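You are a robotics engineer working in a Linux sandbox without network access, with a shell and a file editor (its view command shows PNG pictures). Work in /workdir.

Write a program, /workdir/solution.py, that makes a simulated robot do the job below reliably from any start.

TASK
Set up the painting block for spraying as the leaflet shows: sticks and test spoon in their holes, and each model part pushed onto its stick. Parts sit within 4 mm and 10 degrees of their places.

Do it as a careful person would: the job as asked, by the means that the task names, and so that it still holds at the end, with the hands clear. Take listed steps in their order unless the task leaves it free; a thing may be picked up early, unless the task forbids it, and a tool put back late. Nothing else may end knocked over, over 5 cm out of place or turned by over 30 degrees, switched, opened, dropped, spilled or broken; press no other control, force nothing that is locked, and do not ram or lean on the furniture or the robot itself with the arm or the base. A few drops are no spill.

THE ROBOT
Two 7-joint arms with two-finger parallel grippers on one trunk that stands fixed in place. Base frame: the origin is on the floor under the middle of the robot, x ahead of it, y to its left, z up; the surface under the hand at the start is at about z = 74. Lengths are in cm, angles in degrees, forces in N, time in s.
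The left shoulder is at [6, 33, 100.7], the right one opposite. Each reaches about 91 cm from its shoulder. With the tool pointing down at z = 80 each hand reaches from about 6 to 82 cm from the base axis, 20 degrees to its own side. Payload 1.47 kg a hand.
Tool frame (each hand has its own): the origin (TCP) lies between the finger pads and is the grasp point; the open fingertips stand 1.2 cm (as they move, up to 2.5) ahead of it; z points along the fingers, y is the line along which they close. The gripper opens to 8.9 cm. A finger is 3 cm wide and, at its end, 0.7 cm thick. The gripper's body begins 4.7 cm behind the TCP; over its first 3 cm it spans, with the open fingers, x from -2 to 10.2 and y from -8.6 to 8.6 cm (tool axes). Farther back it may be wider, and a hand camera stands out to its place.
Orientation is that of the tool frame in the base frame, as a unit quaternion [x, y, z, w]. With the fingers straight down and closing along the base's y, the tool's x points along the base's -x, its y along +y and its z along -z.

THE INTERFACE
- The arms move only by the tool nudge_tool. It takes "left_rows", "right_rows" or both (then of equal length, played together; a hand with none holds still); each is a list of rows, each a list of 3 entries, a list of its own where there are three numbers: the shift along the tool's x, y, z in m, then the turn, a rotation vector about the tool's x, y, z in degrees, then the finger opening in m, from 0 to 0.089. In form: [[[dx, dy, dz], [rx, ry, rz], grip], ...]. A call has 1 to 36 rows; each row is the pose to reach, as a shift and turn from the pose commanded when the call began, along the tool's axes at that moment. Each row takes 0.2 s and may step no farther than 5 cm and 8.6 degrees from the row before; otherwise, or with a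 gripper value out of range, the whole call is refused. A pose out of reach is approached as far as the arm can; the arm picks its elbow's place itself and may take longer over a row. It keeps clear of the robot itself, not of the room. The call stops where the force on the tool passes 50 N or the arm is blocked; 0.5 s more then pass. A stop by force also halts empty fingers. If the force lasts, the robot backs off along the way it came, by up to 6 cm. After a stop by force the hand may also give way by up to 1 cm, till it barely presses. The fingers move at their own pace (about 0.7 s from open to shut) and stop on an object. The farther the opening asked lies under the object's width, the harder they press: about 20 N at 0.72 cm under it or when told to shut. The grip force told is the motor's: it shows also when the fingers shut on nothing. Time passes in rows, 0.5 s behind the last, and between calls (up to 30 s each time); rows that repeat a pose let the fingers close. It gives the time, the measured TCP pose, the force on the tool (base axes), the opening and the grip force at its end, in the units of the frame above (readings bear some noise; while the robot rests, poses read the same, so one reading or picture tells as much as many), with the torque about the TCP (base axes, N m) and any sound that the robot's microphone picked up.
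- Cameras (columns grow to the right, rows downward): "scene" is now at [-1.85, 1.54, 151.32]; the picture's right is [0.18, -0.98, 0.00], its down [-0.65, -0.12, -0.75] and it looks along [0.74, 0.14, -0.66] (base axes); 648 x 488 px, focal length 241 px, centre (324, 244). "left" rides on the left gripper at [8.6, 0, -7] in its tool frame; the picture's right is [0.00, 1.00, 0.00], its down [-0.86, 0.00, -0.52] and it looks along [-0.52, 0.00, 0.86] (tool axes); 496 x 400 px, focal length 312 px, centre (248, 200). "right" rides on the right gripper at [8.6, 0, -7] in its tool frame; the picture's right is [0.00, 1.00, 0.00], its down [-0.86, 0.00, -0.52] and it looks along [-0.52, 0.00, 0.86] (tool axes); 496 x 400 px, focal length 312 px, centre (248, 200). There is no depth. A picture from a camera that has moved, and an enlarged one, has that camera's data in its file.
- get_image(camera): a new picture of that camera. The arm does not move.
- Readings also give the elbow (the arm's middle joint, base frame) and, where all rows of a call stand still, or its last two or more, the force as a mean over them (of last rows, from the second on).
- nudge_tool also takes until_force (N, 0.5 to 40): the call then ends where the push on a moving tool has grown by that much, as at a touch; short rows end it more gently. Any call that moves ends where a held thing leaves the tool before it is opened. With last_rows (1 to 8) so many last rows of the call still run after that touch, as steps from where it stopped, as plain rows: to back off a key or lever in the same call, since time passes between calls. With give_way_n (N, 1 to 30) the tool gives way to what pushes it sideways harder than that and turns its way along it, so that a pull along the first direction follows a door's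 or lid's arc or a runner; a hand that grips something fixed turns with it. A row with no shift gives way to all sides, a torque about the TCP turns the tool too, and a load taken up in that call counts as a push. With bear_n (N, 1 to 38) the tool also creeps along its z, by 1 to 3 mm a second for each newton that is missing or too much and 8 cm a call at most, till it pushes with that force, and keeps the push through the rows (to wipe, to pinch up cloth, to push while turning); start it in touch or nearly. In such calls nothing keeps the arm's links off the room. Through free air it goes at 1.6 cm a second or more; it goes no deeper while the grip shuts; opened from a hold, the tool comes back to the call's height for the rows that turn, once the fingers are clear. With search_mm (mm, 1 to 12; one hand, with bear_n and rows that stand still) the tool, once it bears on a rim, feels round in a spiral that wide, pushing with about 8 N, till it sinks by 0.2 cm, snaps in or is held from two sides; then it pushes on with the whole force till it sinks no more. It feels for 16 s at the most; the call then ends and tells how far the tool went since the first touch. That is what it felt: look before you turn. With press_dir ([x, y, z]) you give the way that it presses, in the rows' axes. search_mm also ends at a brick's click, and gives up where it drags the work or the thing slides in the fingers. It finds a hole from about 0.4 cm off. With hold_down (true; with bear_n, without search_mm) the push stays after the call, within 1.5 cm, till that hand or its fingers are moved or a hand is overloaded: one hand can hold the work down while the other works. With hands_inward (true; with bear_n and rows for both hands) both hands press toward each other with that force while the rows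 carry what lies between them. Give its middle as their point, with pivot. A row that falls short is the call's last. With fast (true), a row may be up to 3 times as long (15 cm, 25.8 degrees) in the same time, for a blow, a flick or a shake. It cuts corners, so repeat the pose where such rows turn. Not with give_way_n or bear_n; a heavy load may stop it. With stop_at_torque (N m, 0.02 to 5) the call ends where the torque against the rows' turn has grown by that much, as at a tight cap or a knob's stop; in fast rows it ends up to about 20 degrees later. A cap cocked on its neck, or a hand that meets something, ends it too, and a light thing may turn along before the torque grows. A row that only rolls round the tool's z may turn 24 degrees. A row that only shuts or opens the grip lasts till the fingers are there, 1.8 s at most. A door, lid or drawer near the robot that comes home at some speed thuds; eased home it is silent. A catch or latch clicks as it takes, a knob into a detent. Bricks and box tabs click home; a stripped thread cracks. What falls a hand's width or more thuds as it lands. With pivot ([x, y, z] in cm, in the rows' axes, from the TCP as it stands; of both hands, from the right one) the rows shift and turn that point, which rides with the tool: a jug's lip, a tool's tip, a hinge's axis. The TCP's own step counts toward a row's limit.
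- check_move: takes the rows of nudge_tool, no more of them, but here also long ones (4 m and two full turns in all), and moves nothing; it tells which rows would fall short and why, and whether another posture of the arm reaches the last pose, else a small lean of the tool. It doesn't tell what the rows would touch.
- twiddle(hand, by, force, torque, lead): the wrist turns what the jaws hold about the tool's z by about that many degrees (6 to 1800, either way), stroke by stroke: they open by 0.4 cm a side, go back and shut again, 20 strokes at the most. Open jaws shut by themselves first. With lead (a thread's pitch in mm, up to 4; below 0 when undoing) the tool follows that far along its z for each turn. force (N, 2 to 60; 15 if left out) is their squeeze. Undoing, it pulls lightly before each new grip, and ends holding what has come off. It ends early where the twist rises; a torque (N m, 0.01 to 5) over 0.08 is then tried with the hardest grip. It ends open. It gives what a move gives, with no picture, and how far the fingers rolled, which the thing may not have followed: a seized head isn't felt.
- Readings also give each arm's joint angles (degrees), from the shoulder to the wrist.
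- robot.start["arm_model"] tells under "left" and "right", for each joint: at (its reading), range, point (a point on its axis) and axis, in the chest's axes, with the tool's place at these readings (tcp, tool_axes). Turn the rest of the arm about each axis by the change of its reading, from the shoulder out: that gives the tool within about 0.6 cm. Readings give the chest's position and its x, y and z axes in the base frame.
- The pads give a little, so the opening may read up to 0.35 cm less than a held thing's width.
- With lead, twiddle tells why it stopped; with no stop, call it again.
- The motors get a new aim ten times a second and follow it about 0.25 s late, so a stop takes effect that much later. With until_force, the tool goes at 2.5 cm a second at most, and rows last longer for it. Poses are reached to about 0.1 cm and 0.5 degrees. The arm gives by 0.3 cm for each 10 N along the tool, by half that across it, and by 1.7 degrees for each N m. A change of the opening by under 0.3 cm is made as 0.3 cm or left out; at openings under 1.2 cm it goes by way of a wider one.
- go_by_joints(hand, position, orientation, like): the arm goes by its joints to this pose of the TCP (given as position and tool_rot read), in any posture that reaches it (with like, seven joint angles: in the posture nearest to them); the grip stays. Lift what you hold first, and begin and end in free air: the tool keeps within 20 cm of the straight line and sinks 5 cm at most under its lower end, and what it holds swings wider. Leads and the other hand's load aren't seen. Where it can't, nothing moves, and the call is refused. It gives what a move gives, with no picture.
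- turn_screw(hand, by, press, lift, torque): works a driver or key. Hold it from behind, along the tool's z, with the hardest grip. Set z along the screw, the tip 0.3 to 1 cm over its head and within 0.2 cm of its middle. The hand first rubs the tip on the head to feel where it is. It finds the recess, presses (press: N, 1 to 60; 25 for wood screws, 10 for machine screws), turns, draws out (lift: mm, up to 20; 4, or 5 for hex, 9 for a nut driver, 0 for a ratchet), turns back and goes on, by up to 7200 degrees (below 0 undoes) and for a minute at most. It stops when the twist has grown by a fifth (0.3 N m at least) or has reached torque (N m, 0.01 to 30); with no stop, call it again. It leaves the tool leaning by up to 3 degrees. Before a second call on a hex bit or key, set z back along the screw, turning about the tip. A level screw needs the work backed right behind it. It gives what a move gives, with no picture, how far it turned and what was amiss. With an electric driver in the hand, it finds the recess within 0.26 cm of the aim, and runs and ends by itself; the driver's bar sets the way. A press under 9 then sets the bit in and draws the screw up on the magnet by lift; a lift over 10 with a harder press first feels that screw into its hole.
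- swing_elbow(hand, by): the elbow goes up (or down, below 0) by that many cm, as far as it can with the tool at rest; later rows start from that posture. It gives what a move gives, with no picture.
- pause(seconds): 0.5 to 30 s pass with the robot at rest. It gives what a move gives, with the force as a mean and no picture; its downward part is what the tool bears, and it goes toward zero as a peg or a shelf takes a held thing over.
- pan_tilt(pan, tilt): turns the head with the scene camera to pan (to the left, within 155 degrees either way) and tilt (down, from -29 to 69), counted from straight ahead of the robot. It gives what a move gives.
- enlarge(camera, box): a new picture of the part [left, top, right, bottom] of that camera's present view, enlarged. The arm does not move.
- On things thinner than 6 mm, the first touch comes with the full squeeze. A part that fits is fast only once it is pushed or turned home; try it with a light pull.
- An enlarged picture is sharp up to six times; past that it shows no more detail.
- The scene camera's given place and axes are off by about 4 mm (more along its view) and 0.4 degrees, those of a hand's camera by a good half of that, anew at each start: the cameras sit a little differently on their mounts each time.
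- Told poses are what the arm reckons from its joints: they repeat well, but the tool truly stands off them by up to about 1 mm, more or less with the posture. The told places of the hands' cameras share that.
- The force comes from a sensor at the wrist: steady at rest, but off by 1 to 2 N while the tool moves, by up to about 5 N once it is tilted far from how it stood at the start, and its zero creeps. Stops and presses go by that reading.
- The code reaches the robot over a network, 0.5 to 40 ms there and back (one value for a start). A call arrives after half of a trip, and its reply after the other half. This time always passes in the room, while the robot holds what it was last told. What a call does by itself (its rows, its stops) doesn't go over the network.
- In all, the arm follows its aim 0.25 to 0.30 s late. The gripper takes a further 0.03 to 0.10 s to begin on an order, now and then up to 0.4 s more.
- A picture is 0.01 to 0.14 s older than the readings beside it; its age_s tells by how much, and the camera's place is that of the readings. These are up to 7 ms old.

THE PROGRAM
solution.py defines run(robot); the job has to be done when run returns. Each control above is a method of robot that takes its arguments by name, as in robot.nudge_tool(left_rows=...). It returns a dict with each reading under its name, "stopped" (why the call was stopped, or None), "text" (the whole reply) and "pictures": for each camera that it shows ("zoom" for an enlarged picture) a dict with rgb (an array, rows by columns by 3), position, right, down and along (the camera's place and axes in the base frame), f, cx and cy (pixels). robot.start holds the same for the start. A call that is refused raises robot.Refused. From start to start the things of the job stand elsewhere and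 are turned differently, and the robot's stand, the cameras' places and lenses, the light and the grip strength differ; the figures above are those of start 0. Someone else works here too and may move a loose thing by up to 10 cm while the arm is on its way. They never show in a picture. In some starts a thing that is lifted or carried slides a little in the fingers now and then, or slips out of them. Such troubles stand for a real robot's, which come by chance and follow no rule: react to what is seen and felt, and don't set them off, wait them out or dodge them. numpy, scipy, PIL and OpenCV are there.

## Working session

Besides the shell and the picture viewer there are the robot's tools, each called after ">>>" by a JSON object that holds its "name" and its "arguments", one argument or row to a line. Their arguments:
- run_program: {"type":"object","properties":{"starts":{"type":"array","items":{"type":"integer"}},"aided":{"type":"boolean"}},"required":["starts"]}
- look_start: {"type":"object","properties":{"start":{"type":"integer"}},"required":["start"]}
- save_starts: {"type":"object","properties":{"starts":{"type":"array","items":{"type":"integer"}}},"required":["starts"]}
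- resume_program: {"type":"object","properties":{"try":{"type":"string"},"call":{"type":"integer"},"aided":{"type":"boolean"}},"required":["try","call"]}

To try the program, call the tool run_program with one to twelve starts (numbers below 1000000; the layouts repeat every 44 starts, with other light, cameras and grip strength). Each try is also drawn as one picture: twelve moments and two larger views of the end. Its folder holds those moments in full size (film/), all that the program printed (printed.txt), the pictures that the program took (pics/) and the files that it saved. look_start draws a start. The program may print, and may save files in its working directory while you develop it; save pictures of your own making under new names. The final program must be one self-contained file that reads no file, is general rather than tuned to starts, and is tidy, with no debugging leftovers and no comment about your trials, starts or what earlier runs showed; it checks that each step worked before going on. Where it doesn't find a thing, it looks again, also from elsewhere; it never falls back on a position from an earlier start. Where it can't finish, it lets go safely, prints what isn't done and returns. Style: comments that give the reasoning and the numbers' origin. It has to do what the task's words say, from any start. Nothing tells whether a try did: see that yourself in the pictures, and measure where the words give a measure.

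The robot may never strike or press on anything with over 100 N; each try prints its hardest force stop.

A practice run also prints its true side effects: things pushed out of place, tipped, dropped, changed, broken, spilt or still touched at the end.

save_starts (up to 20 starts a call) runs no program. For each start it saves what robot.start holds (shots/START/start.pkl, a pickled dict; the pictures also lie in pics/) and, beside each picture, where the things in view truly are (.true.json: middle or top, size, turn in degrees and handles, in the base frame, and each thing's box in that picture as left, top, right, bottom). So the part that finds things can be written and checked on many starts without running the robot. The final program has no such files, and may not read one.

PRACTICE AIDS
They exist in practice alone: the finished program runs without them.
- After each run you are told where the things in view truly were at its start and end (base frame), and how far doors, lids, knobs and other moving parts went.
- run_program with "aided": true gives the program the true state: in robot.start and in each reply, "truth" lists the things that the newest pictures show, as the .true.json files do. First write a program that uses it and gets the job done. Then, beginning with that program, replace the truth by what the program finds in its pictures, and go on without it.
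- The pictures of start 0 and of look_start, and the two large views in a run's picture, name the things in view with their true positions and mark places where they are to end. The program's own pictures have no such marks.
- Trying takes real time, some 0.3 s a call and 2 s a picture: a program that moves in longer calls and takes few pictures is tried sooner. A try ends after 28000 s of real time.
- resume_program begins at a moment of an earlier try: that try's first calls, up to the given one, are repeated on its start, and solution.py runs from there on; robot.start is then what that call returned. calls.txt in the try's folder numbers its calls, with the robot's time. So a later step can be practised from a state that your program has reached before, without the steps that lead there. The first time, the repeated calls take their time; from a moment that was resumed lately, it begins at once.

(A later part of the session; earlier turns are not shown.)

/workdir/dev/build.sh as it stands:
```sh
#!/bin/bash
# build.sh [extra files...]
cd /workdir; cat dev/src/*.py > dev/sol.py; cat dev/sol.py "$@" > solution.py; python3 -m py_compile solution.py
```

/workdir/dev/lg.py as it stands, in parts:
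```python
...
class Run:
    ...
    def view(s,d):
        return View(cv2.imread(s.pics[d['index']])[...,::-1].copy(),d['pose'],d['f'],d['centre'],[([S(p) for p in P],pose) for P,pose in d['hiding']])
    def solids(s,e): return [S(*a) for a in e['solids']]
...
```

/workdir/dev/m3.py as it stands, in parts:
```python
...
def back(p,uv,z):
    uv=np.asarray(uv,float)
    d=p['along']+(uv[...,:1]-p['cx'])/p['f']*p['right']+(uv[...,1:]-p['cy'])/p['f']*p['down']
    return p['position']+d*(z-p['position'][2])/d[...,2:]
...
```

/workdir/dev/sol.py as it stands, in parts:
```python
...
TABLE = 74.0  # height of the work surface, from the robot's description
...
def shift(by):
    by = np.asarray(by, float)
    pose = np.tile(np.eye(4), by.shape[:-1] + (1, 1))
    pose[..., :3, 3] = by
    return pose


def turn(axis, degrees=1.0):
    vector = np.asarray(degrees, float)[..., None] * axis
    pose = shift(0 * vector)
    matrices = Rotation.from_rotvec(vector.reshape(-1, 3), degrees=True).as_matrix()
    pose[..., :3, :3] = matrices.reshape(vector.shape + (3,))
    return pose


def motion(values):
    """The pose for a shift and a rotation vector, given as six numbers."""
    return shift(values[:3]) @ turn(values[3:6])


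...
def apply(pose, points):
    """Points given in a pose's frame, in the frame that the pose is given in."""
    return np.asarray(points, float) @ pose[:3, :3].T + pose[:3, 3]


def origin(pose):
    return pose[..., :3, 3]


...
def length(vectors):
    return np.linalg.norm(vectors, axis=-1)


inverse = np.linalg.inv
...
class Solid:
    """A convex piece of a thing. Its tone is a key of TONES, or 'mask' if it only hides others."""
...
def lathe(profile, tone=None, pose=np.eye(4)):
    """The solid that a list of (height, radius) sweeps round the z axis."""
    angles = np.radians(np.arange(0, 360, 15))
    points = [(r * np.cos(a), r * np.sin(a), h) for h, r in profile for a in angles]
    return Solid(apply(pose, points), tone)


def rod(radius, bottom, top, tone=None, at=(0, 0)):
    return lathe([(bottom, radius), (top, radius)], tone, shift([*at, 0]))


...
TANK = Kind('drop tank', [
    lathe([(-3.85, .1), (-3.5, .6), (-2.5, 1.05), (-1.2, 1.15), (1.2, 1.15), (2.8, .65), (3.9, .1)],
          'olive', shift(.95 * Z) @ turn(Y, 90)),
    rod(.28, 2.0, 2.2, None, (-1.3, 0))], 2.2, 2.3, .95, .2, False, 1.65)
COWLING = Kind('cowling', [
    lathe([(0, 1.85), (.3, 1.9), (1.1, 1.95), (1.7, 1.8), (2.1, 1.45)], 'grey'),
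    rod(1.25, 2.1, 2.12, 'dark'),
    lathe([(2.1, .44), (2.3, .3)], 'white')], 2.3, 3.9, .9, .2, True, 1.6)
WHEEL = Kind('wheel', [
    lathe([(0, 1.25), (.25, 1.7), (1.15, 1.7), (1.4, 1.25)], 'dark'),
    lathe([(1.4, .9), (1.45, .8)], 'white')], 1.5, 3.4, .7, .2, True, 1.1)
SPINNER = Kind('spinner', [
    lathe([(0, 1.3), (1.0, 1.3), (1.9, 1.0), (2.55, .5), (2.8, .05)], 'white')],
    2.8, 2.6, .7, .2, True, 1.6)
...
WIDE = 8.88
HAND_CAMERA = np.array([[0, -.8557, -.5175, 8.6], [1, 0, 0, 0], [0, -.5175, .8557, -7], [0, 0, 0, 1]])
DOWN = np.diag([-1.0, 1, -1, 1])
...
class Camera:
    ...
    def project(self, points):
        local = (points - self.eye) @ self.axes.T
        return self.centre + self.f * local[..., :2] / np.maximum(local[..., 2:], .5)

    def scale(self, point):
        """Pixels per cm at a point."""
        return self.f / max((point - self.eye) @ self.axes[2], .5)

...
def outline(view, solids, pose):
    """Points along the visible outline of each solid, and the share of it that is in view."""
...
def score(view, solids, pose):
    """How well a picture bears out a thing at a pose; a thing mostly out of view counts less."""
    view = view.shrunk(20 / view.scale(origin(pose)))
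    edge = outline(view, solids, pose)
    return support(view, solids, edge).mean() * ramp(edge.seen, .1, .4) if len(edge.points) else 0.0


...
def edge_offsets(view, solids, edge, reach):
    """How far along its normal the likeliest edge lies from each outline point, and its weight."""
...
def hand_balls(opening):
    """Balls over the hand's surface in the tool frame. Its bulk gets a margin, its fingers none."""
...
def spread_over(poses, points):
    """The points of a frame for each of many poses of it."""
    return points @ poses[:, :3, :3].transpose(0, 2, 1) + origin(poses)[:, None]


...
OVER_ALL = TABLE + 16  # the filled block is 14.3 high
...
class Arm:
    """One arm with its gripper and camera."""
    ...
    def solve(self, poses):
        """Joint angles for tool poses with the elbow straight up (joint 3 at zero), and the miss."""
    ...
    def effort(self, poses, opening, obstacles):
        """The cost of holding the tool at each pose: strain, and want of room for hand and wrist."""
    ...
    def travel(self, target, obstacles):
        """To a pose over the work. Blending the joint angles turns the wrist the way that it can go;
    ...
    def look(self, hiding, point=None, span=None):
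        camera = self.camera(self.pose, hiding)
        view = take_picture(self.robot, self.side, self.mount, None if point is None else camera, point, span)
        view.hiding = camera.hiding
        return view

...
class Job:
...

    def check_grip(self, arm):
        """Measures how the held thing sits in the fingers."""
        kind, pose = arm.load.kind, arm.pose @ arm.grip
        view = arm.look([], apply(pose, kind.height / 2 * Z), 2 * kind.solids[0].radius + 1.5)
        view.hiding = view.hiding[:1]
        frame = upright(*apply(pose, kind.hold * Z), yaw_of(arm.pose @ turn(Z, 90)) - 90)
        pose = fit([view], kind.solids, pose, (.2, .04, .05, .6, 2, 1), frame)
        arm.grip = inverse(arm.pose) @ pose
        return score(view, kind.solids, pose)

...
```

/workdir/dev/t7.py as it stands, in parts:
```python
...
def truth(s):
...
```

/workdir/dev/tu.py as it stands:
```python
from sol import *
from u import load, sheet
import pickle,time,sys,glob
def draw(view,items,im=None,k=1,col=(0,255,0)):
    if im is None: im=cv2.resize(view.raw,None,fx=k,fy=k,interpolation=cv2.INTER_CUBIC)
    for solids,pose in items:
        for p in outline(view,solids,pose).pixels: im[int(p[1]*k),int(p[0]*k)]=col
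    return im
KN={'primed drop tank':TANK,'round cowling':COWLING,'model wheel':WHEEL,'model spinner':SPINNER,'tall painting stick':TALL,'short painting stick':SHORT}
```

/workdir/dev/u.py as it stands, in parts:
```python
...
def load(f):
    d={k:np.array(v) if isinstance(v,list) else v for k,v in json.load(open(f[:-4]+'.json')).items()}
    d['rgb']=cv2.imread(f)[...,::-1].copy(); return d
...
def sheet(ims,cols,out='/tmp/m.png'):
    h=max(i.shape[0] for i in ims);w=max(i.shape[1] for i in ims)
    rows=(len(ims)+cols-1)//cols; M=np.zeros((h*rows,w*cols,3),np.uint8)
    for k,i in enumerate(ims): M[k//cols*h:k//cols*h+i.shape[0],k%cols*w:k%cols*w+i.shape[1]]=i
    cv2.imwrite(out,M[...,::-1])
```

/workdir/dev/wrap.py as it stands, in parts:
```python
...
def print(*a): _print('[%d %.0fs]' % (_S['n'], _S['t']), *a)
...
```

View /tmp/m.png

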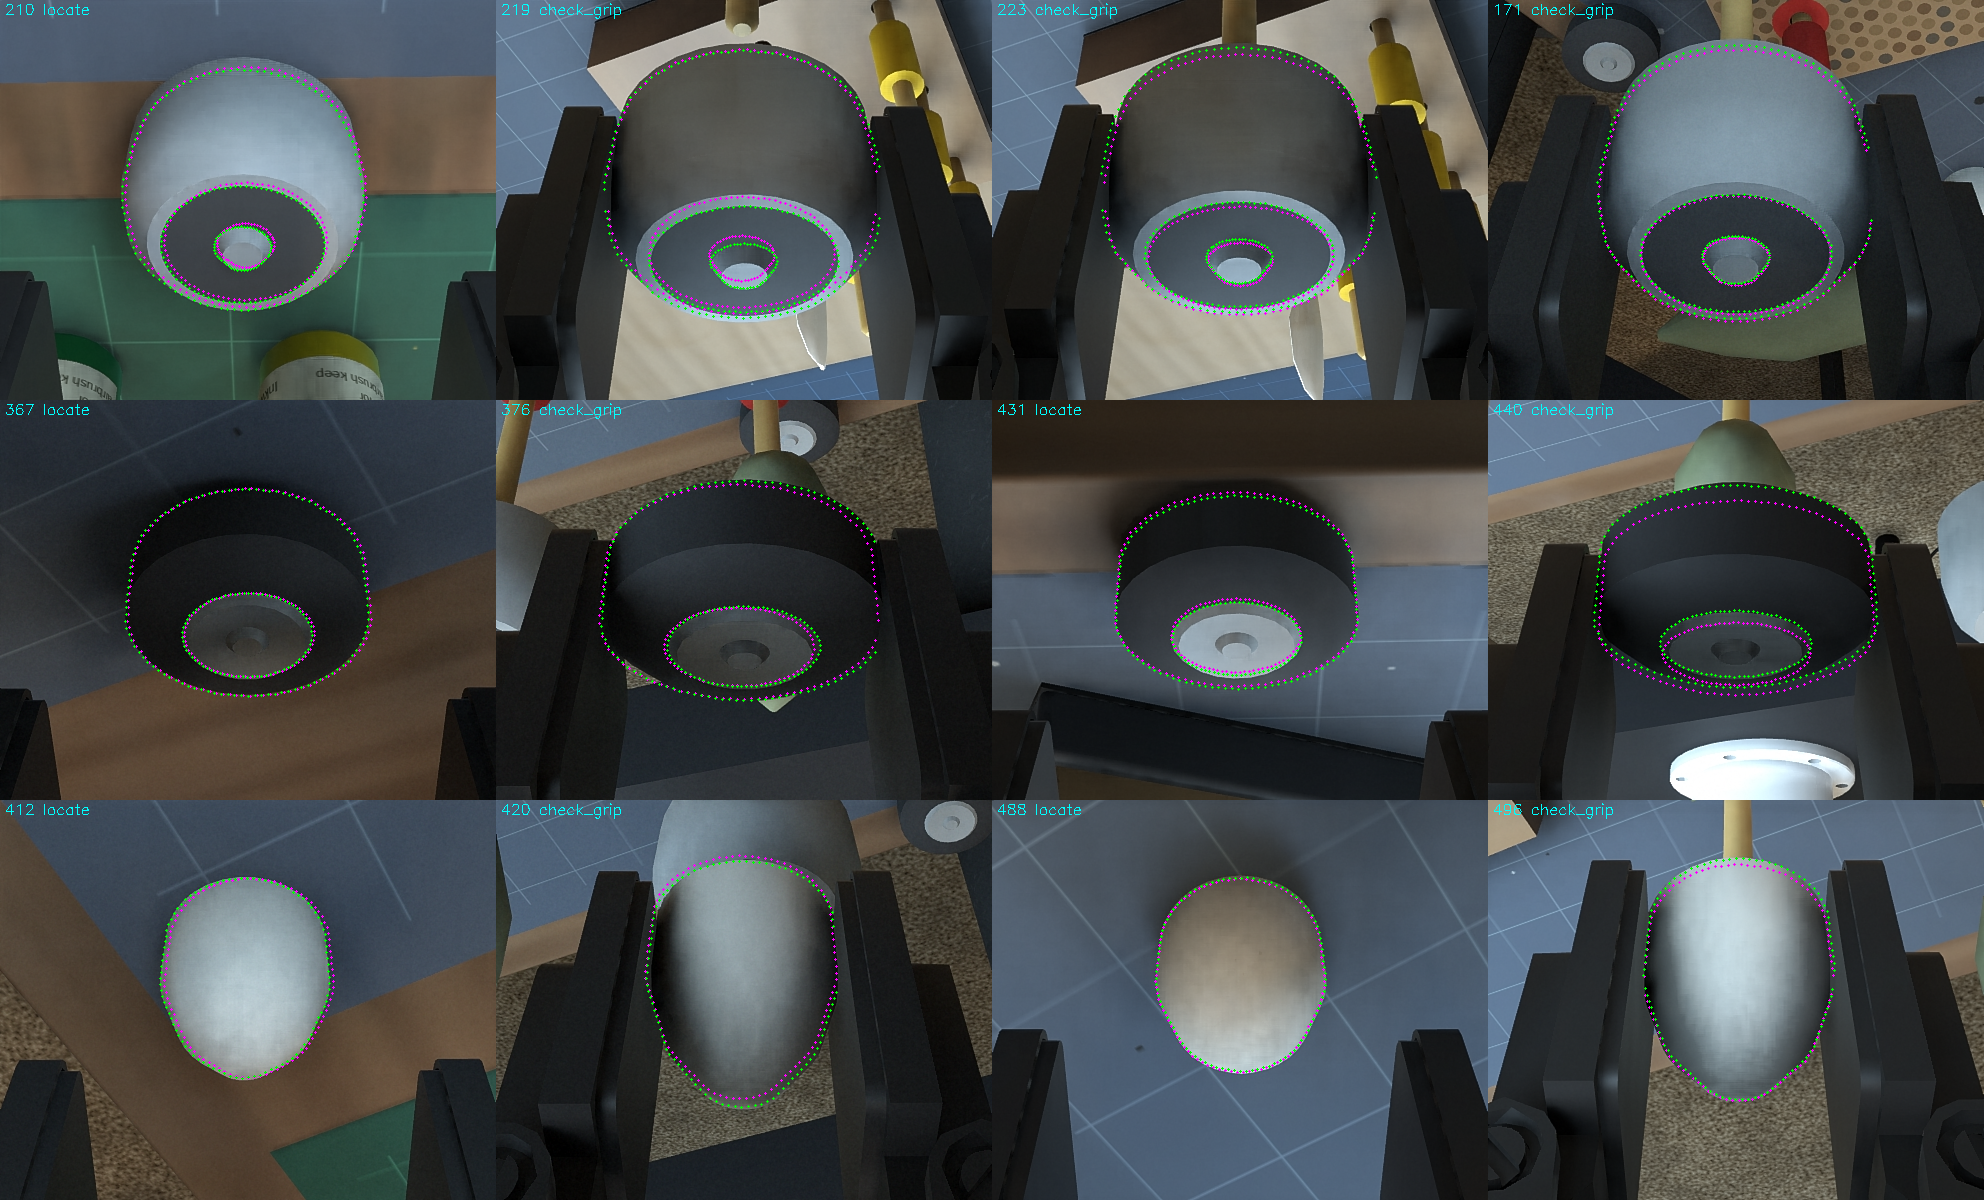

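```bash
cd /workdir/dev; cat > shape.py <<'EOF'
from lg import *
from scipy.optimize import least_squares
import sol
def cow(p): return [lathe([(0,p[0]),(p[1],p[2]),(p[3],p[4])],None), rod(p[5],p[3],p[3]+max(p[6],.004),'dark'), lathe([(p[3]+p[6],p[7]),(p[8],p[9])],'white')]
def whe(p): return [lathe([(0,p[0]),(p[1],p[2]),(p[3],p[2]),(p[4],p[5])],'dark'), lathe([(p[4],p[6]),(p[4]+p[7],p[8])],None)]
def spi(p): return [lathe([(0,p[0]),(p[1],p[2]),(p[3],p[4]),(p[5],p[6]),(p[7],p[8])],None)]
def tan(p): return [lathe([(p[0],p[1]),(p[2],p[3]),(p[4],p[5]),(p[6],p[7]),(p[8],p[7]),(p[9],p[10]),(p[11],p[12])],'olive',shift(p[13]*Z)@turn(Y,90)), rod(p[14],2.0,p[15],None,(p[16],0))]
M={'cowling':(COWLING,cow,[1.9,1.4,1.9,2.15,1.5,1.25,.03,.44,2.35,.3]),
   'wheel':(WHEEL,whe,[1.25,.25,1.7,1.15,1.4,1.25,.9,.08,.8]),
   'spinner':(SPINNER,spi,[1.3,1,1.3,1.9,1,2.55,.5,2.8,.08]),
   'tank':(TANK,tan,[-3.85,.1,-3.5,.6,-2.5,1.05,-1.2,1.15,1.2,2.8,.65,3.9,.1,.95,.28,2.2,-1.3])}
kind,make,p0=M[sys.argv[1]]; p0=np.array(p0,float)
class Fast:
    def __init__(s,points,tone=None): s.points=np.asarray(points)
def pts(p):
    o=sol.Solid; sol.Solid=Fast
    try: return [s.points for s in make(p)]
    finally: sol.Solid=o
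obs=[]
for name in sys.argv[2:]:
    r=Run(name)
    for e in r.fits:
        if e['who'] in('locate','check_grip') and abs(np.ptp(e['solids'][0][0][:,0])-np.ptp(kind.solids[0].points[:,0]))<.15 and abs(np.ptp(e['solids'][0][0][:,2])-np.ptp(kind.solids[0].points[:,2]))<.3:
            v=r.view(e['views'][0]); pose=e['out']; table=pose[2,3]<75
            if score(v,[Solid(s.points) for s in kind.solids],pose)<.55: continue
            if table: pose=shift((TABLE-pose[2,3])*Z)@pose
            obs.append(dict(v=v,pose=pose,n=e['n'],sp=np.array([.5,.5,.02,.1,.1,3] if table else [.3,.3,.3,3,3,3]),x=np.zeros(6)))
print(len(obs))
def sd(v,P,pose,q):
    px=v.project(apply(pose,P)); h=px[cv2.convexHull(px.astype(np.float32),returnPoints=False)[:,0]]
    d=np.roll(h,-1,0)-h; n=d[:,::-1]*[1,-1]/(length(d)[:,None]+1e-9)
    return ((q[:,None]-h)*n).sum(2).max(1)/v.scale(origin(pose))
def res(o,PP,x): 
    pose=o['pose']@motion(x)
    return np.concatenate([sd(o['v'],P,pose,o['q'][o['k']==i]) for i,P in enumerate(PP)])
p=p0.copy(); n=len(p)
for it,reach in enumerate((.25,.2,.15,.12,.1,.08,.06,.06,.05,.05)):
    so=make(p); PP=pts(p); dP=[pts(p+.005*d) for d in np.eye(n)]
    A=np.eye(n)/.15**2; b=-(p-p0)/.15**2; back=[]; allr=[]
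    for o in obs:
        v=o['v']; pose=o['pose']@motion(o['x']); ed=outline(v,so,pose); off,w=edge_offsets(v,so,ed,reach*v.scale(origin(pose)))
        o['q']=ed.pixels+off[:,None]*ed.normals; o['k']=ed.piece
        r0=res(o,PP,o['x']); w=w/(1+(2.5*r0/reach)**2)/.03**2; allr+=list(np.abs(r0[w>300]))
        Jp=np.array([(res(o,Q,o['x'])-r0)/.005 for Q in dP]); Jx=np.array([(res(o,PP,o['x']+.005*d)-r0)/.005 for d in np.eye(6)])
        C=np.linalg.inv((Jx*w)@Jx.T+np.diag(o['sp']**-2.)); g=-(Jx*w)@r0-o['x']/o['sp']**2; B=(Jp*w)@Jx.T
        A+=(Jp*w)@Jp.T-B@C@B.T; b+=-(Jp*w)@r0-B@C@g; back.append((C,g,B))
    dp=np.linalg.solve(A,b) if it>1 else 0*p; p=p+dp
    for o,(C,g,B) in zip(obs,back): o['x']=o['x']+C@(g-B.T@dp)
    print(it,'%.4f'%np.mean(allr),p.round(3).tolist())
ims=[]
for o in obs[:12]:
    im=o['v'].raw.copy()
    for q in outline(o['v'],make(p),o['pose']@motion(o['x'])).pixels: cv2.circle(im,(int(q[0]),int(q[1])),0,(0,255,0),-1)
    ims.append(im)
for o in obs: print(o['n'],o['x'],end=' | ')
sheet(ims,4)
EOF
export OMP_NUM_THREADS=1; (python3 shape.py wheel 012_start4 012_start12 | tail -4; python3 shape.py spinner 012_start4 012_start12 | tail -4; cp /tmp/m.png /tmp/m2.png) > /tmp/a.txt & sleep 1; python3 shape.py tank 012_start4 012_start12 | tail -4; wait; cat /tmp/a.txt; python3 shape.py cowling 012_start4 012_start12 | tail -4
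```

```text
7 0.0075 [-3.762, 0.214, -3.373, 0.695, -2.403, 1.08, -1.356, 1.172, 1.143, 2.613, 0.73, 3.959, 0.122, 1.069, 0.275, 2.355, -1.192]
8 0.0074 [-3.766, 0.209, -3.373, 0.695, -2.402, 1.081, -1.351, 1.173, 1.146, 2.615, 0.731, 3.963, 0.122, 1.065, 0.275, 2.35, -1.191]
9 0.0073 [-3.764, 0.214, -3.374, 0.696, -2.406, 1.08, -1.353, 1.173, 1.144, 2.612, 0.731, 3.961, 0.122, 1.064, 0.275, 2.349, -1.193]
131 [-0.13 -0.    0.01  0.   -0.02 -0.02] | 134 [-0.13  0.    0.03  0.   -0.03  0.04] | 142 [-0.08  0.01 -0.07  0.38  0.5  -0.07] | 146 [ 0.05  0.01 -0.19  0.16 -0.84  0.06] | 152 [ 0.08  0.   -0.26  0.11 -1.73 -0.01] | 179 [-0.03 -0.   -0.    0.   -0.   -0.02] | 182 [-0.    0.01  0.02  0.01  0.02 -0.35] | 190 [-0.   -0.02 -0.07 -0.66 -1.35  0.12] | 194 [-0.01 -0.02 -0.08 -0.62 -1.39  0.11] | 200 [-0.    0.01 -0.08  0.21 -2.02 -0.04] | 131 [-0.11 -0.01  0.   -0.   -0.02  0.17] | 134 [-0.13 -0.    0.   -0.01 -0.02  0.06] | 142 [ 0.01 -0.01 -0.16 -0.12 -0.72 -0.12] | 146 [ 0.07 -0.01 -0.21 -0.31 -1.26 -0.11] | 152 [ 0.09 -0.   -0.29 -0.21 -1.92  0.06] | 179 [-0.01 -0.   -0.01  0.01 -0.01 -0.09] | 182 [ 0.    0.   -0.03  0.01 -0.06 -0.02] | 191 [-0.03 -0.02 -0.11 -0.52 -0.82  0.13] | 195 [-0.01 -0.01 -0.09 -0.46 -1.11  0.07] | 201 [ 0.01 -0.   -0.06 -0.06 -1.5   0.01] | 7 0.0045 [1.25, 0.261, 1.707, 1.163, 1.469, 1.298, 0.905, 0.098, 0.804]
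8 0.0043 [1.25, 0.26, 1.707, 1.162, 1.468, 1.298, 0.905, 0.098, 0.803]
9 0.0043 [1.25, 0.258, 1.707, 1.161, 1.467, 1.298, 0.905, 0.098, 0.803]
352 [-0.01 -0.01  0.01  0.    0.   -0.44] | 355 [-0.01 -0.01 -0.01 -0.01  0.01  0.28] | 363 [ 0.04  0.04 -0.08  0.57 -0.66 -1.15] | 367 [ 0.08  0.07 -0.12  0.72 -1.   -0.23] | 374 [ 0.05  0.04 -0.12  0.64 -0.83 -0.14] | 415 [ 0.01 -0.    0.   -0.   -0.   -0.07] | 418 [ 0.01 -0.01 -0.   -0.01  0.   -0.  ] | 427 [-0.06  0.05 -0.1   0.43  0.98  0.69] | 431 [-0.05  0.04 -0.09  0.9   1.34  0.76] | 438 [-0.04  0.03 -0.08  1.11  1.65  0.06] | 364 [-0.01  0.   -0.    0.   -0.    0.07] | 367 [-0.03  0.02 -0.02  0.02  0.01  0.01] | 376 [ 0.08 -0.05 -0.13  0.11  0.6   0.94] | 380 [ 0.15 -0.09 -0.17  0.09  0.3   1.34] | 385 [ 0.16 -0.1  -0.18  0.09  0.25  1.03] | 390 [ 0.18 -0.09 -0.19  0.29  0.06  1.51] | 397 [ 0.09 -0.05 -0.14 -0.58 -0.93 -1.13] | 428 [-0.01 -0.    0.    0.   -0.01 -0.35] | 431 [-0.04 -0.    0.01 -0.   -0.02 -0.33] | 440 [ 0.14  0.   -0.14  0.18  0.74  0.72] | 444 [ 0.17  0.   -0.16  0.06  0.68  2.23] | 449 [ 0.17 -0.   -0.16 -0.03  0.66  2.2 ] | 454 [ 0.21 -0.01 -0.18 -0.07  0.41 -0.55] | 7 0.0049 [1.301, 1.128, 1.3, 2.014, 1.005, 2.668, 0.495, 2.8, 0.08]
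8 0.0048 [1.301, 1.129, 1.3, 2.015, 1.005, 2.668, 0.495, 2.8, 0.08]
9 0.0048 [1.301, 1.127, 1.301, 2.014, 1.005, 2.668, 0.495, 2.8, 0.08]
377 [-0.02 -0.02  0.01 -0.01  0.01 -0.14] | 380 [-0.02 -0.01  0.   -0.01  0.01 -0.84] | 388 [ 0.07  0.06 -0.1   0.66 -0.47  0.51] | 396 [ 0.01  0.02  0.01  0.01 -0.01  0.35] | 399 [0.   0.   0.   0.01 0.   0.58] | 408 [-0.02 -0.15 -0.13 -0.42  0.78 -1.79] | 399 [ 0.02 -0.02 -0.    0.01  0.   -0.01] | 409 [ 0.01  0.02 -0.   -0.01  0.    0.36] | 412 [-0.   -0.   -0.03 -0.02  0.01  0.34] | 420 [-0.03 -0.12 -0.13 -1.11  0.25  0.16] | 467 [ 0.02 -0.01  0.   -0.   -0.    0.21] | 470 [ 0.03 -0.02  0.01 -0.   -0.01  0.62] | 478 [-0.05  0.03 -0.2   0.01 -0.92 -0.  ] | 485 [-0.01 -0.02  0.   -0.01 -0.    0.27] | 488 [-0.01 -0.02 -0.    0.   -0.01 -0.53] | 496 [ 0.08  0.07 -0.12  0.97 -1.06  0.48] | 500 [ 0.16  0.12 -0.16  1.82 -1.75  0.96] | 505 [ 0.15  0.11 -0.12  2.15 -2.1   1.15] | 512 [ 0.03  0.06 -0.11  2.41 -1.41  0.99] | 7 0.0059 [1.907, 1.54, 1.915, 2.306, 1.436, 1.25, -0.001, 0.436, 2.493, 0.297]
8 0.0053 [1.907, 1.535, 1.917, 2.306, 1.436, 1.25, -0.0, 0.437, 2.493, 0.296]
9 0.0053 [1.907, 1.53, 1.918, 2.306, 1.436, 1.25, 0.0, 0.437, 2.493, 0.297]
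154 [ 0.03 -0.05  0.01 -0.02 -0.    1.28] | 157 [ 0.05 -0.07 -0.01 -0.02  0.01  1.11] | 165 [-0.06  0.08 -0.16  2.29  1.59 -0.16] | 169 [-0.09  0.15 -0.29  1.87  1.12 -0.27] | 175 [-0.11  0.17 -0.33  2.3   1.28  2.11] | 202 [ 0.04 -0.02  0.   -0.02 -0.04 -0.39] | 205 [ 0.06 -0.02  0.02 -0.01  0.02  1.26] | 213 [-0.09  0.03 -0.17  0.87  2.44  0.32] | 217 [-0.14  0.04 -0.24  0.85  2.73  0.9 ] | 223 [-0.13  0.05 -0.3   0.84  2.12  0.02] | 156 [ 0.01  0.07 -0.   -0.02 -0.   -1.05] | 159 [ 0.02  0.11 -0.03  0.02 -0.    1.04] | 167 [-0.01 -0.04 -0.2  -0.7   0.11 -0.6 ] | 171 [-0.05 -0.26 -0.33 -1.73  0.4   0.19] | 177 [-0.04 -0.23 -0.34 -2.15  0.43 -0.66] | 207 [ 0.01  0.08  0.01  0.   -0.02  2.01] | 210 [ 0.01  0.14  0.    0.02 -0.01 -1.24] | 219 [ 0.01 -0.24 -0.27 -2.41 -0.07 -0.35] | 223 [ 0.   -0.42 -0.39 -2.49 -0.07 -0.11] | 228 [-0.   -0.46 -0.4  -2.75  0.03 -0.34] | 233 [ 0.   -0.48 -0.41 -2.73  0.   -1.04] | 
```

View /tmp/m.png

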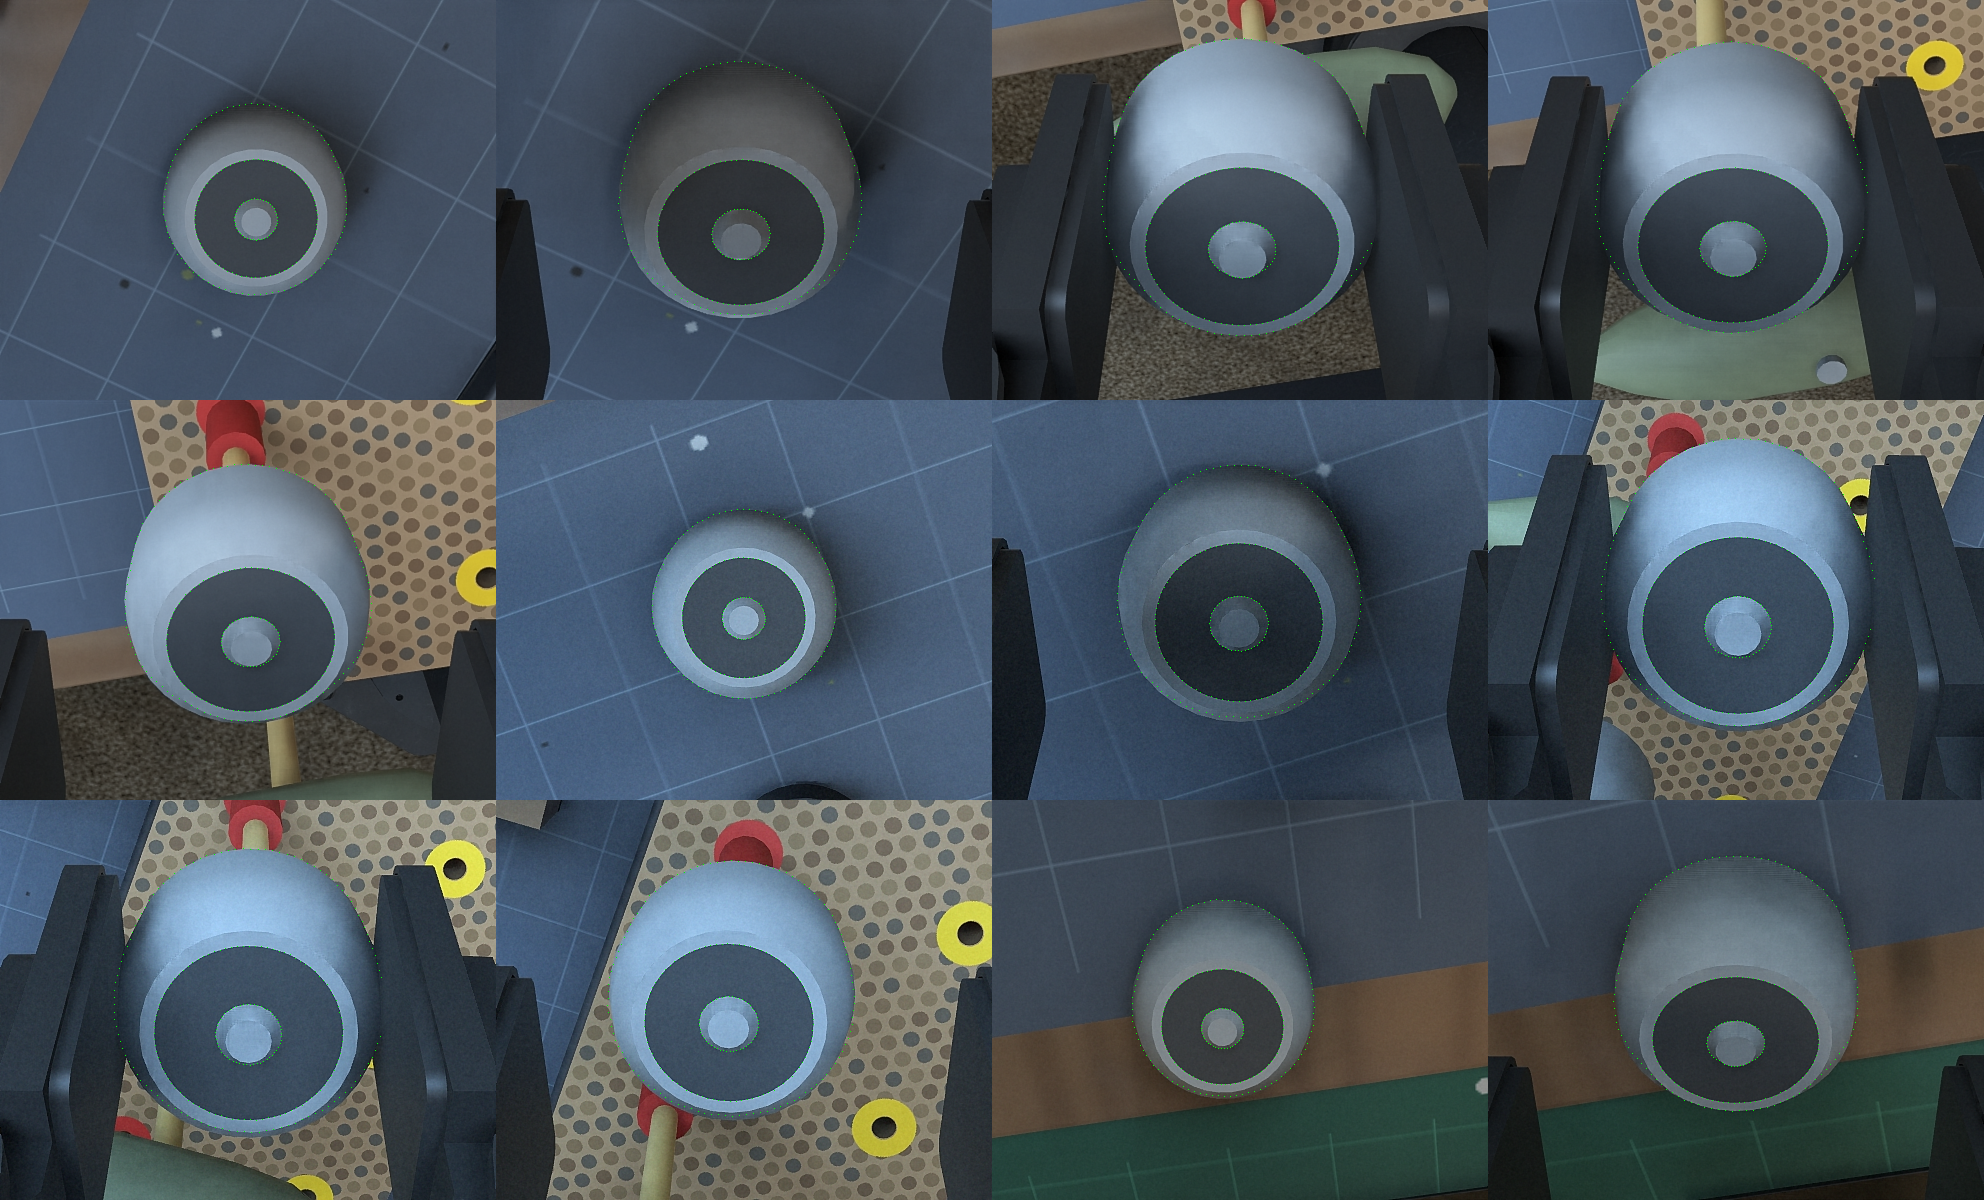

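```bash
cd /workdir/dev; grep -n -A12 "PICK test spoon" ../runs/012_start4/printed.txt | grep -v "changed by" | cut -c1-150; OMP_NUM_THREADS=1 python3 lg.py 012_start12 245 248 256 260 267 259 012_start4 $(grep -A14 "PICK test spoon" ../runs/012_start4/printed.txt | grep -E "locate|grip" | sed 's/\[\([0-9]*\) .*/\1/')
```

```text
84:[223 345s] PICK test spoon [65.33 29.62 74.6 ] left cost 1.7 tilt -0 w 0.5
85-[228 358s]   locate test spoon 0.50 
86-[231 360s]   locate test spoon 0.45 
87-[237 372s]   target 0.87 [64.61 15.04 74.87] block [53.41 15.31 74.07] -1.40 true [53.4, 15.5] -1.0
88-[238 372s]   grip 0.63 w 0.64 d [ 0.04  0.1  -0.01] [-0.26 -0.1  -0.15] 
89-[241 374s]   target 0.31 [64.63 15.05 74.87] block [53.43 15.33 74.07] -1.40 true [53.4, 15.5] -1.0
90-[242 374s]   grip 0.59 w 0.64 d [-0.05  0.   -0.  ] [ 0.11 -0.29 -0.31] 
92-[244 378s]   touch True left [ 0.03 -0.04  3.57] F [-0.5 -0.5  0.5] load z 77.45
93-[246 378s]   target 0.23 [64.59 15.08 74.87] block [53.39 15.36 74.07] -1.40 true [53.4, 15.5] -1.0
94-[247 378s]   grip 0.61 w 0.64 d [-0.11 -0.04 -0.01] [ 0.03 -0.37 -0.47] 
96-[249 385s]   touch True left [ 0.09 -0.02  0.9 ] F [ 1.6 -0.5 -1.9] load z 74.76
```

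View /tmp/m.png

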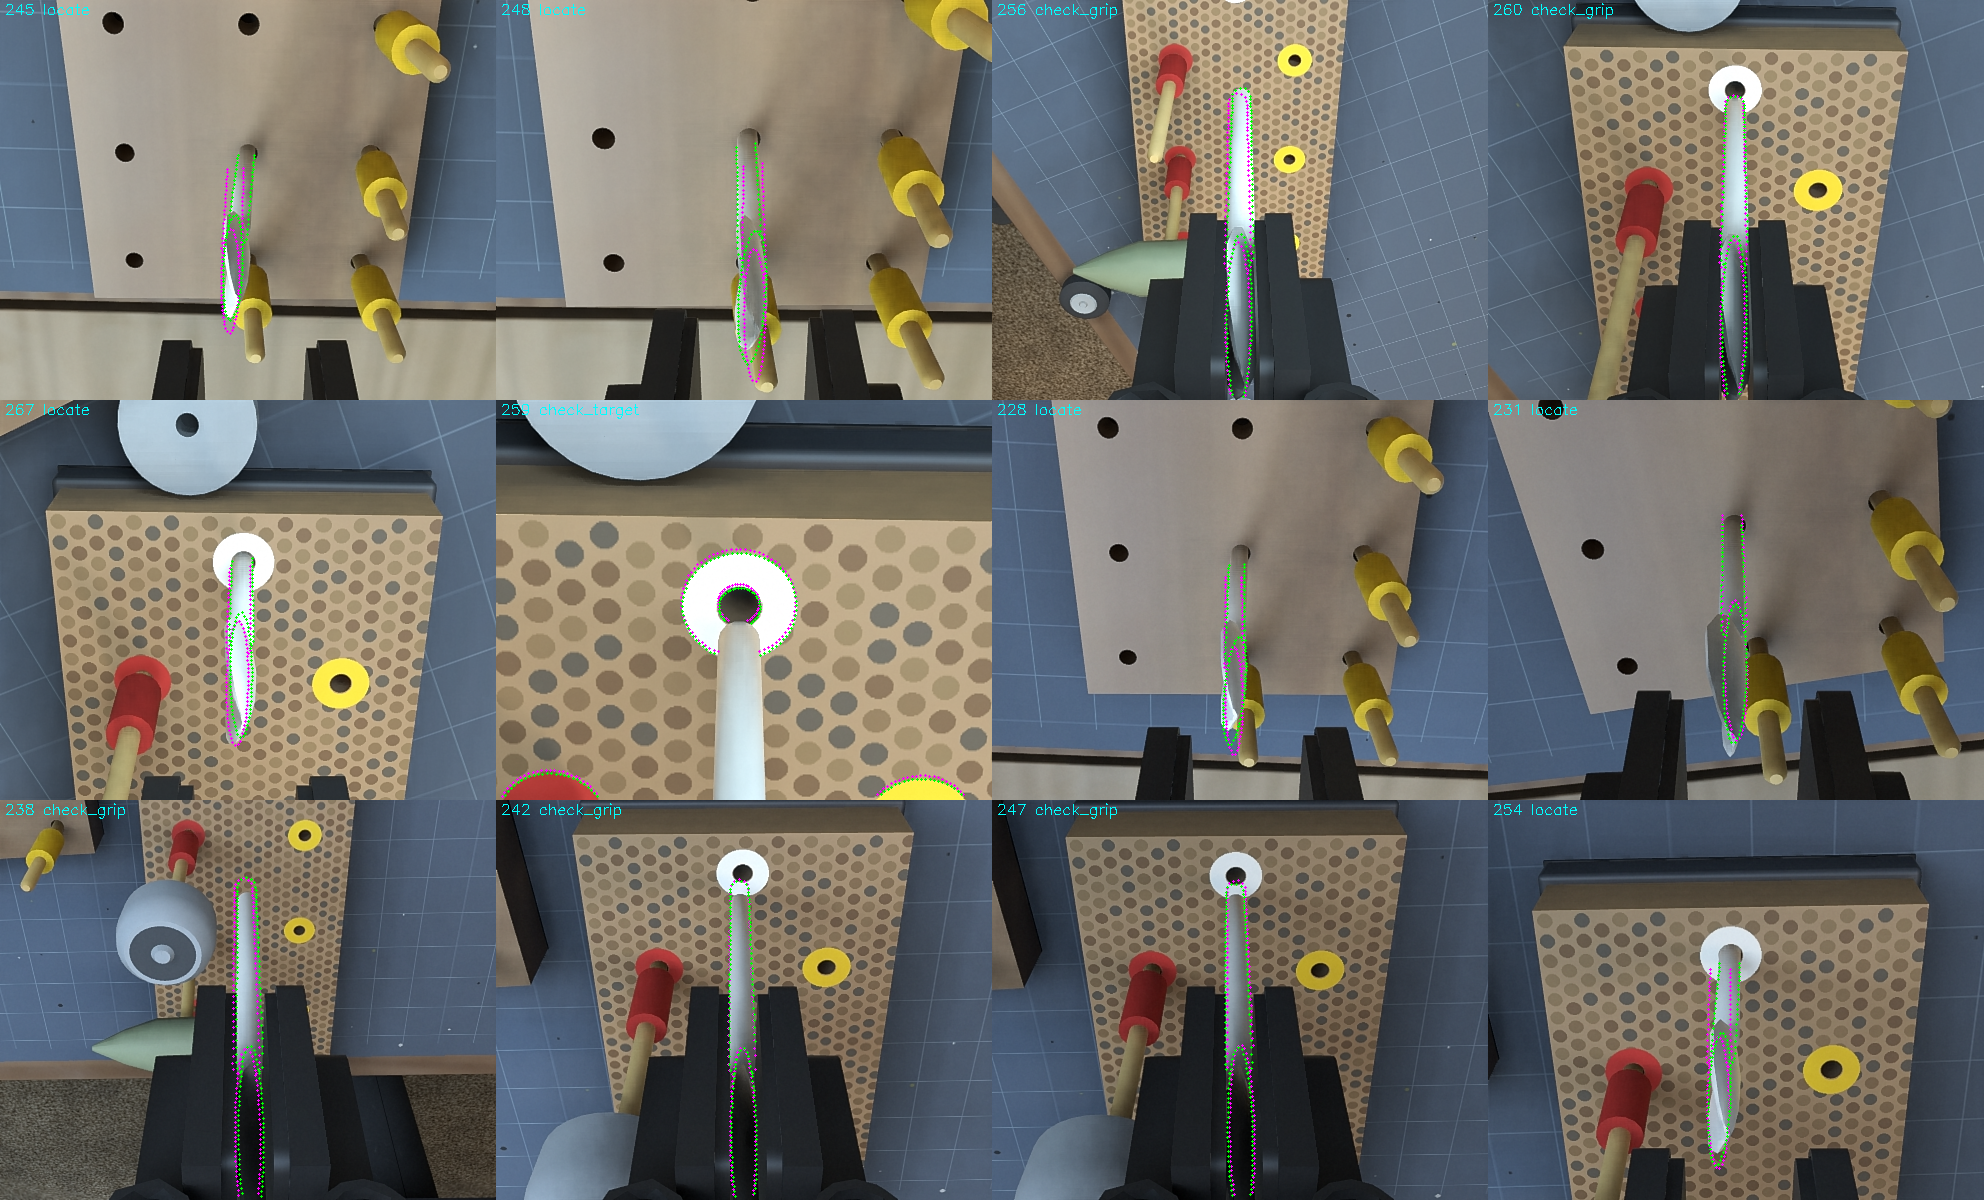

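```bash
cd /workdir; grep -l -i spoon runs/*/printed.txt shots/*/pics/*.true.json | head; grep -h -i "spoon" runs/00*/printed.txt runs/010*/printed.txt | cut -c1-400 | head -8; python3 - <<'EOF'
import glob,json,pickle
for f in glob.glob('/workdir/shots/*/pics/*.true.json'):
    j=json.load(open(f)); L=j if isinstance(j,list) else j.get('things',[])
    for t in L:
        if 'spoon' in t['name'] or 'stand' in t['name']: print(f[-40:],t)
for f in glob.glob('/workdir/runs/011*/truth.pkl'):
    j=pickle.load(open(f,'rb'))
    s=str(j); i=s.find('spoon'); print(f,s[max(i-20,0):i+300] if i>=0 else None)
EOF
ls runs/00*/pics | head -80
```

```text
runs/012_start12/printed.txt
runs/012_start4/printed.txt
/workdir/runs/011_start3/truth.pkl None
/workdir/runs/011_start6/truth.pkl None
/workdir/runs/011_start7/truth.pkl None
/workdir/runs/011_start11/truth.pkl None
/workdir/runs/011_start13/truth.pkl None
/workdir/runs/011_start1/truth.pkl None
/workdir/runs/011_start10/truth.pkl None
/workdir/runs/011_start0/truth.pkl 3]}, {'name': 'test spoon', 'centre': [60.3, 42.7, 80.3], 'size': [2.4, 0.7, 11.5], 'yaw': -86.0, 'tilt': 1, 'foot_top_z': [74.6, 86.1]}]
runs/002_start1/pics:
000_left.json
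000_left.png
000_right.json
000_right.png
000_scene.json
000_scene.png

runs/003_start5/pics:
000_left.json
000_left.png
000_right.json
000_right.png
000_scene.json
000_scene.png
001_zoom.json
001_zoom.png
002_zoom.json
002_zoom.png
003_zoom.json
003_zoom.png
004_zoom.json
004_zoom.png

runs/004_start5/pics:
000_left.json
000_left.png
000_right.json
000_right.png
000_scene.json
000_scene.png
003_left.json
003_left.png
004_zoom.json
004_zoom.png
005_zoom.json
005_zoom.png
006_zoom.json
006_zoom.png
007_zoom.json
007_zoom.png
008_zoom.json
008_zoom.png
009_zoom.json
009_zoom.png
010_zoom.json
010_zoom.png
011_zoom.json
011_zoom.png
015_left.json
015_left.png
016_zoom.json
016_zoom.png
018_zoom.json
018_zoom.png
020_zoom.json
020_zoom.png
023_zoom.json
023_zoom.png
024_zoom.json
024_zoom.png

runs/005_start2/pics:
000_left.json
000_left.png
000_right.json
000_right.png
000_scene.json
000_scene.png

runs/006_start2/pics:
000_left.json
000_left.png
000_right.json
000_right.png
000_scene.json
000_scene.png
005_right.json
005_right.png
007_left.json
```

```bash
cd /workdir; cat > dev/e7.py <<'EOF'

import pickle
def run(robot):
    arm=Arm(robot,'left'); arm.mount=motion(np.array([-0.06,0.27,-0.78,-0.33,-0.05,0]))
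    arm.opening=WIDE
    point=np.array([59.9,22,84.]); out=[]
    for heading in range(21,381,45):
        aims=np.array([turn(Z, heading) @ turn(Y, slant) @ DOWN @ turn(Z, roll) for slant in (50,60,70) for roll in range(0, 360, 30)])
        poses=shift(point)@aims@shift(-30*Z)@inverse(HAND_CAMERA)
        cost=arm.effort(poses,WIDE,[])-3*aims[:,2,2]
        cost[spread_over(poses, hand_balls(WIDE)[0])[..., 2].min(1) < OVER_ALL]=np.inf
        if not np.isfinite(cost.min()): print(heading,'none'); continue
        try: arm.travel(poses[cost.argmin()],[])
        except Exception as e: print(e)
        v=arm.look([],point-1.5*Z,11)
        out.append(dict(raw=v.raw,pose=v.pose,f=v.f,centre=v.centre))
    pickle.dump(out,open('v.pkl','wb'))
EOF
dev/build.sh dev/e7.py
```

```text
(no output)
```

>>> {"name": "resume_program", "arguments": {
  "try": "012_start12",
  "call": 267,
  "aided": true
}}

```text
start 12: the program ran to its end; ended at 463 s after 14 calls; force stops 0; side effects: none; picture: runs/013_start12/film.png
truly, at the start (base frame, cm): painting block middle [55.3, 11.6, 75.8], turned 66.0 degrees; short painting stick middle [54.4, 37.6, 78.8], turned -89.0 degrees; model wheel middle [76.3, -12.7, 74.7], turned -20.0 degrees; short painting stick middle [54.5, 33.3, 78.9], turned -89.0 degrees; model spinner middle [46.3, -10.2, 75.4], turned -94.0 degrees; short painting stick middle [54.6, 29.0, 78.9], turned -89.0 degrees; model wheel middle [41.5, 5.6, 74.7], turned -95.0 degrees; short painting stick middle [58.7, 37.7, 78.9], turned -89.0 degrees; model spinner middle [71.9, -3.3, 75.4], turned -105.0 degrees; tall painting stick middle [58.8, 29.0, 80.8], turned -89.0 degrees; primed drop tank middle [54.1, -9.6, 75.1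], turned 69.0 degrees; tall painting stick middle [62.9, 37.7, 80.8], turned -89.0 degrees; round cowling middle [49.1, -20.5, 75.1], turned 167.0 degrees; tall painting stick middle [63.0, 33.4, 80.8], turned -89.0 degrees; primed drop tank middle [66.4, -12.0, 75.1], turned 23.0 degrees; tall painting stick middle [63.1, 29.1, 80.8], turned -89.0 degrees
truly, at the end (base frame, cm): painting block middle [55.3, 11.6, 75.8], turned 66.0 degrees; short painting stick middle [54.5, 37.6, 78.8], turned -89.0 degrees; model wheel middle [76.3, -12.7, 74.7], turned -20.0 degrees; short painting stick middle [54.8, 33.3, 78.8], turned -89.0 degrees; model spinner middle [46.3, -10.2, 75.4], turned -94.0 degrees; short painting stick middle [54.6, 29.0, 78.8], turned -89.0 degrees; model wheel middle [41.5, 5.6, 74.7], turned -95.0 degrees; short painting stick middle [58.8, 37.7, 78.8], turned -89.0 degrees; model spinner middle [71.9, -3.3, 75.4], turned -105.0 degrees; tall painting stick middle [50.9, 8.9, 81.0], turned 66.0 degrees; primed drop tank middle [48.5, 3.4, 86.9], turned 157.0 degrees; tall painting stick middle [53.3, 14.3, 81.0], turned -113.0 degrees; round cowling middle [59.7, 25.6, 75.2], turned -44.0 degrees; tall painting stick middle [55.5, 19.6, 81.0], turned 169.0 degrees; primed drop tank middle [53.2, 14.3, 86.9], turned 156.0 degrees; tall painting stick middle [48.6, 3.5, 81.0], turned 115.0 degrees
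21 none
336 none
```

```bash
cd /workdir/dev; python3 -c "
from tu import *
V=pickle.load(open('../runs/013_start12/v.pkl','rb'))
ims=[v['raw'] for v in V]+[cv2.resize(cv2.imread(f)[...,::-1],(496,400)) for f in sorted(glob.glob('../runs/003_start5/pics/00[23]*.png'))]
sheet(ims,4)"
```

```text
(no output)
```

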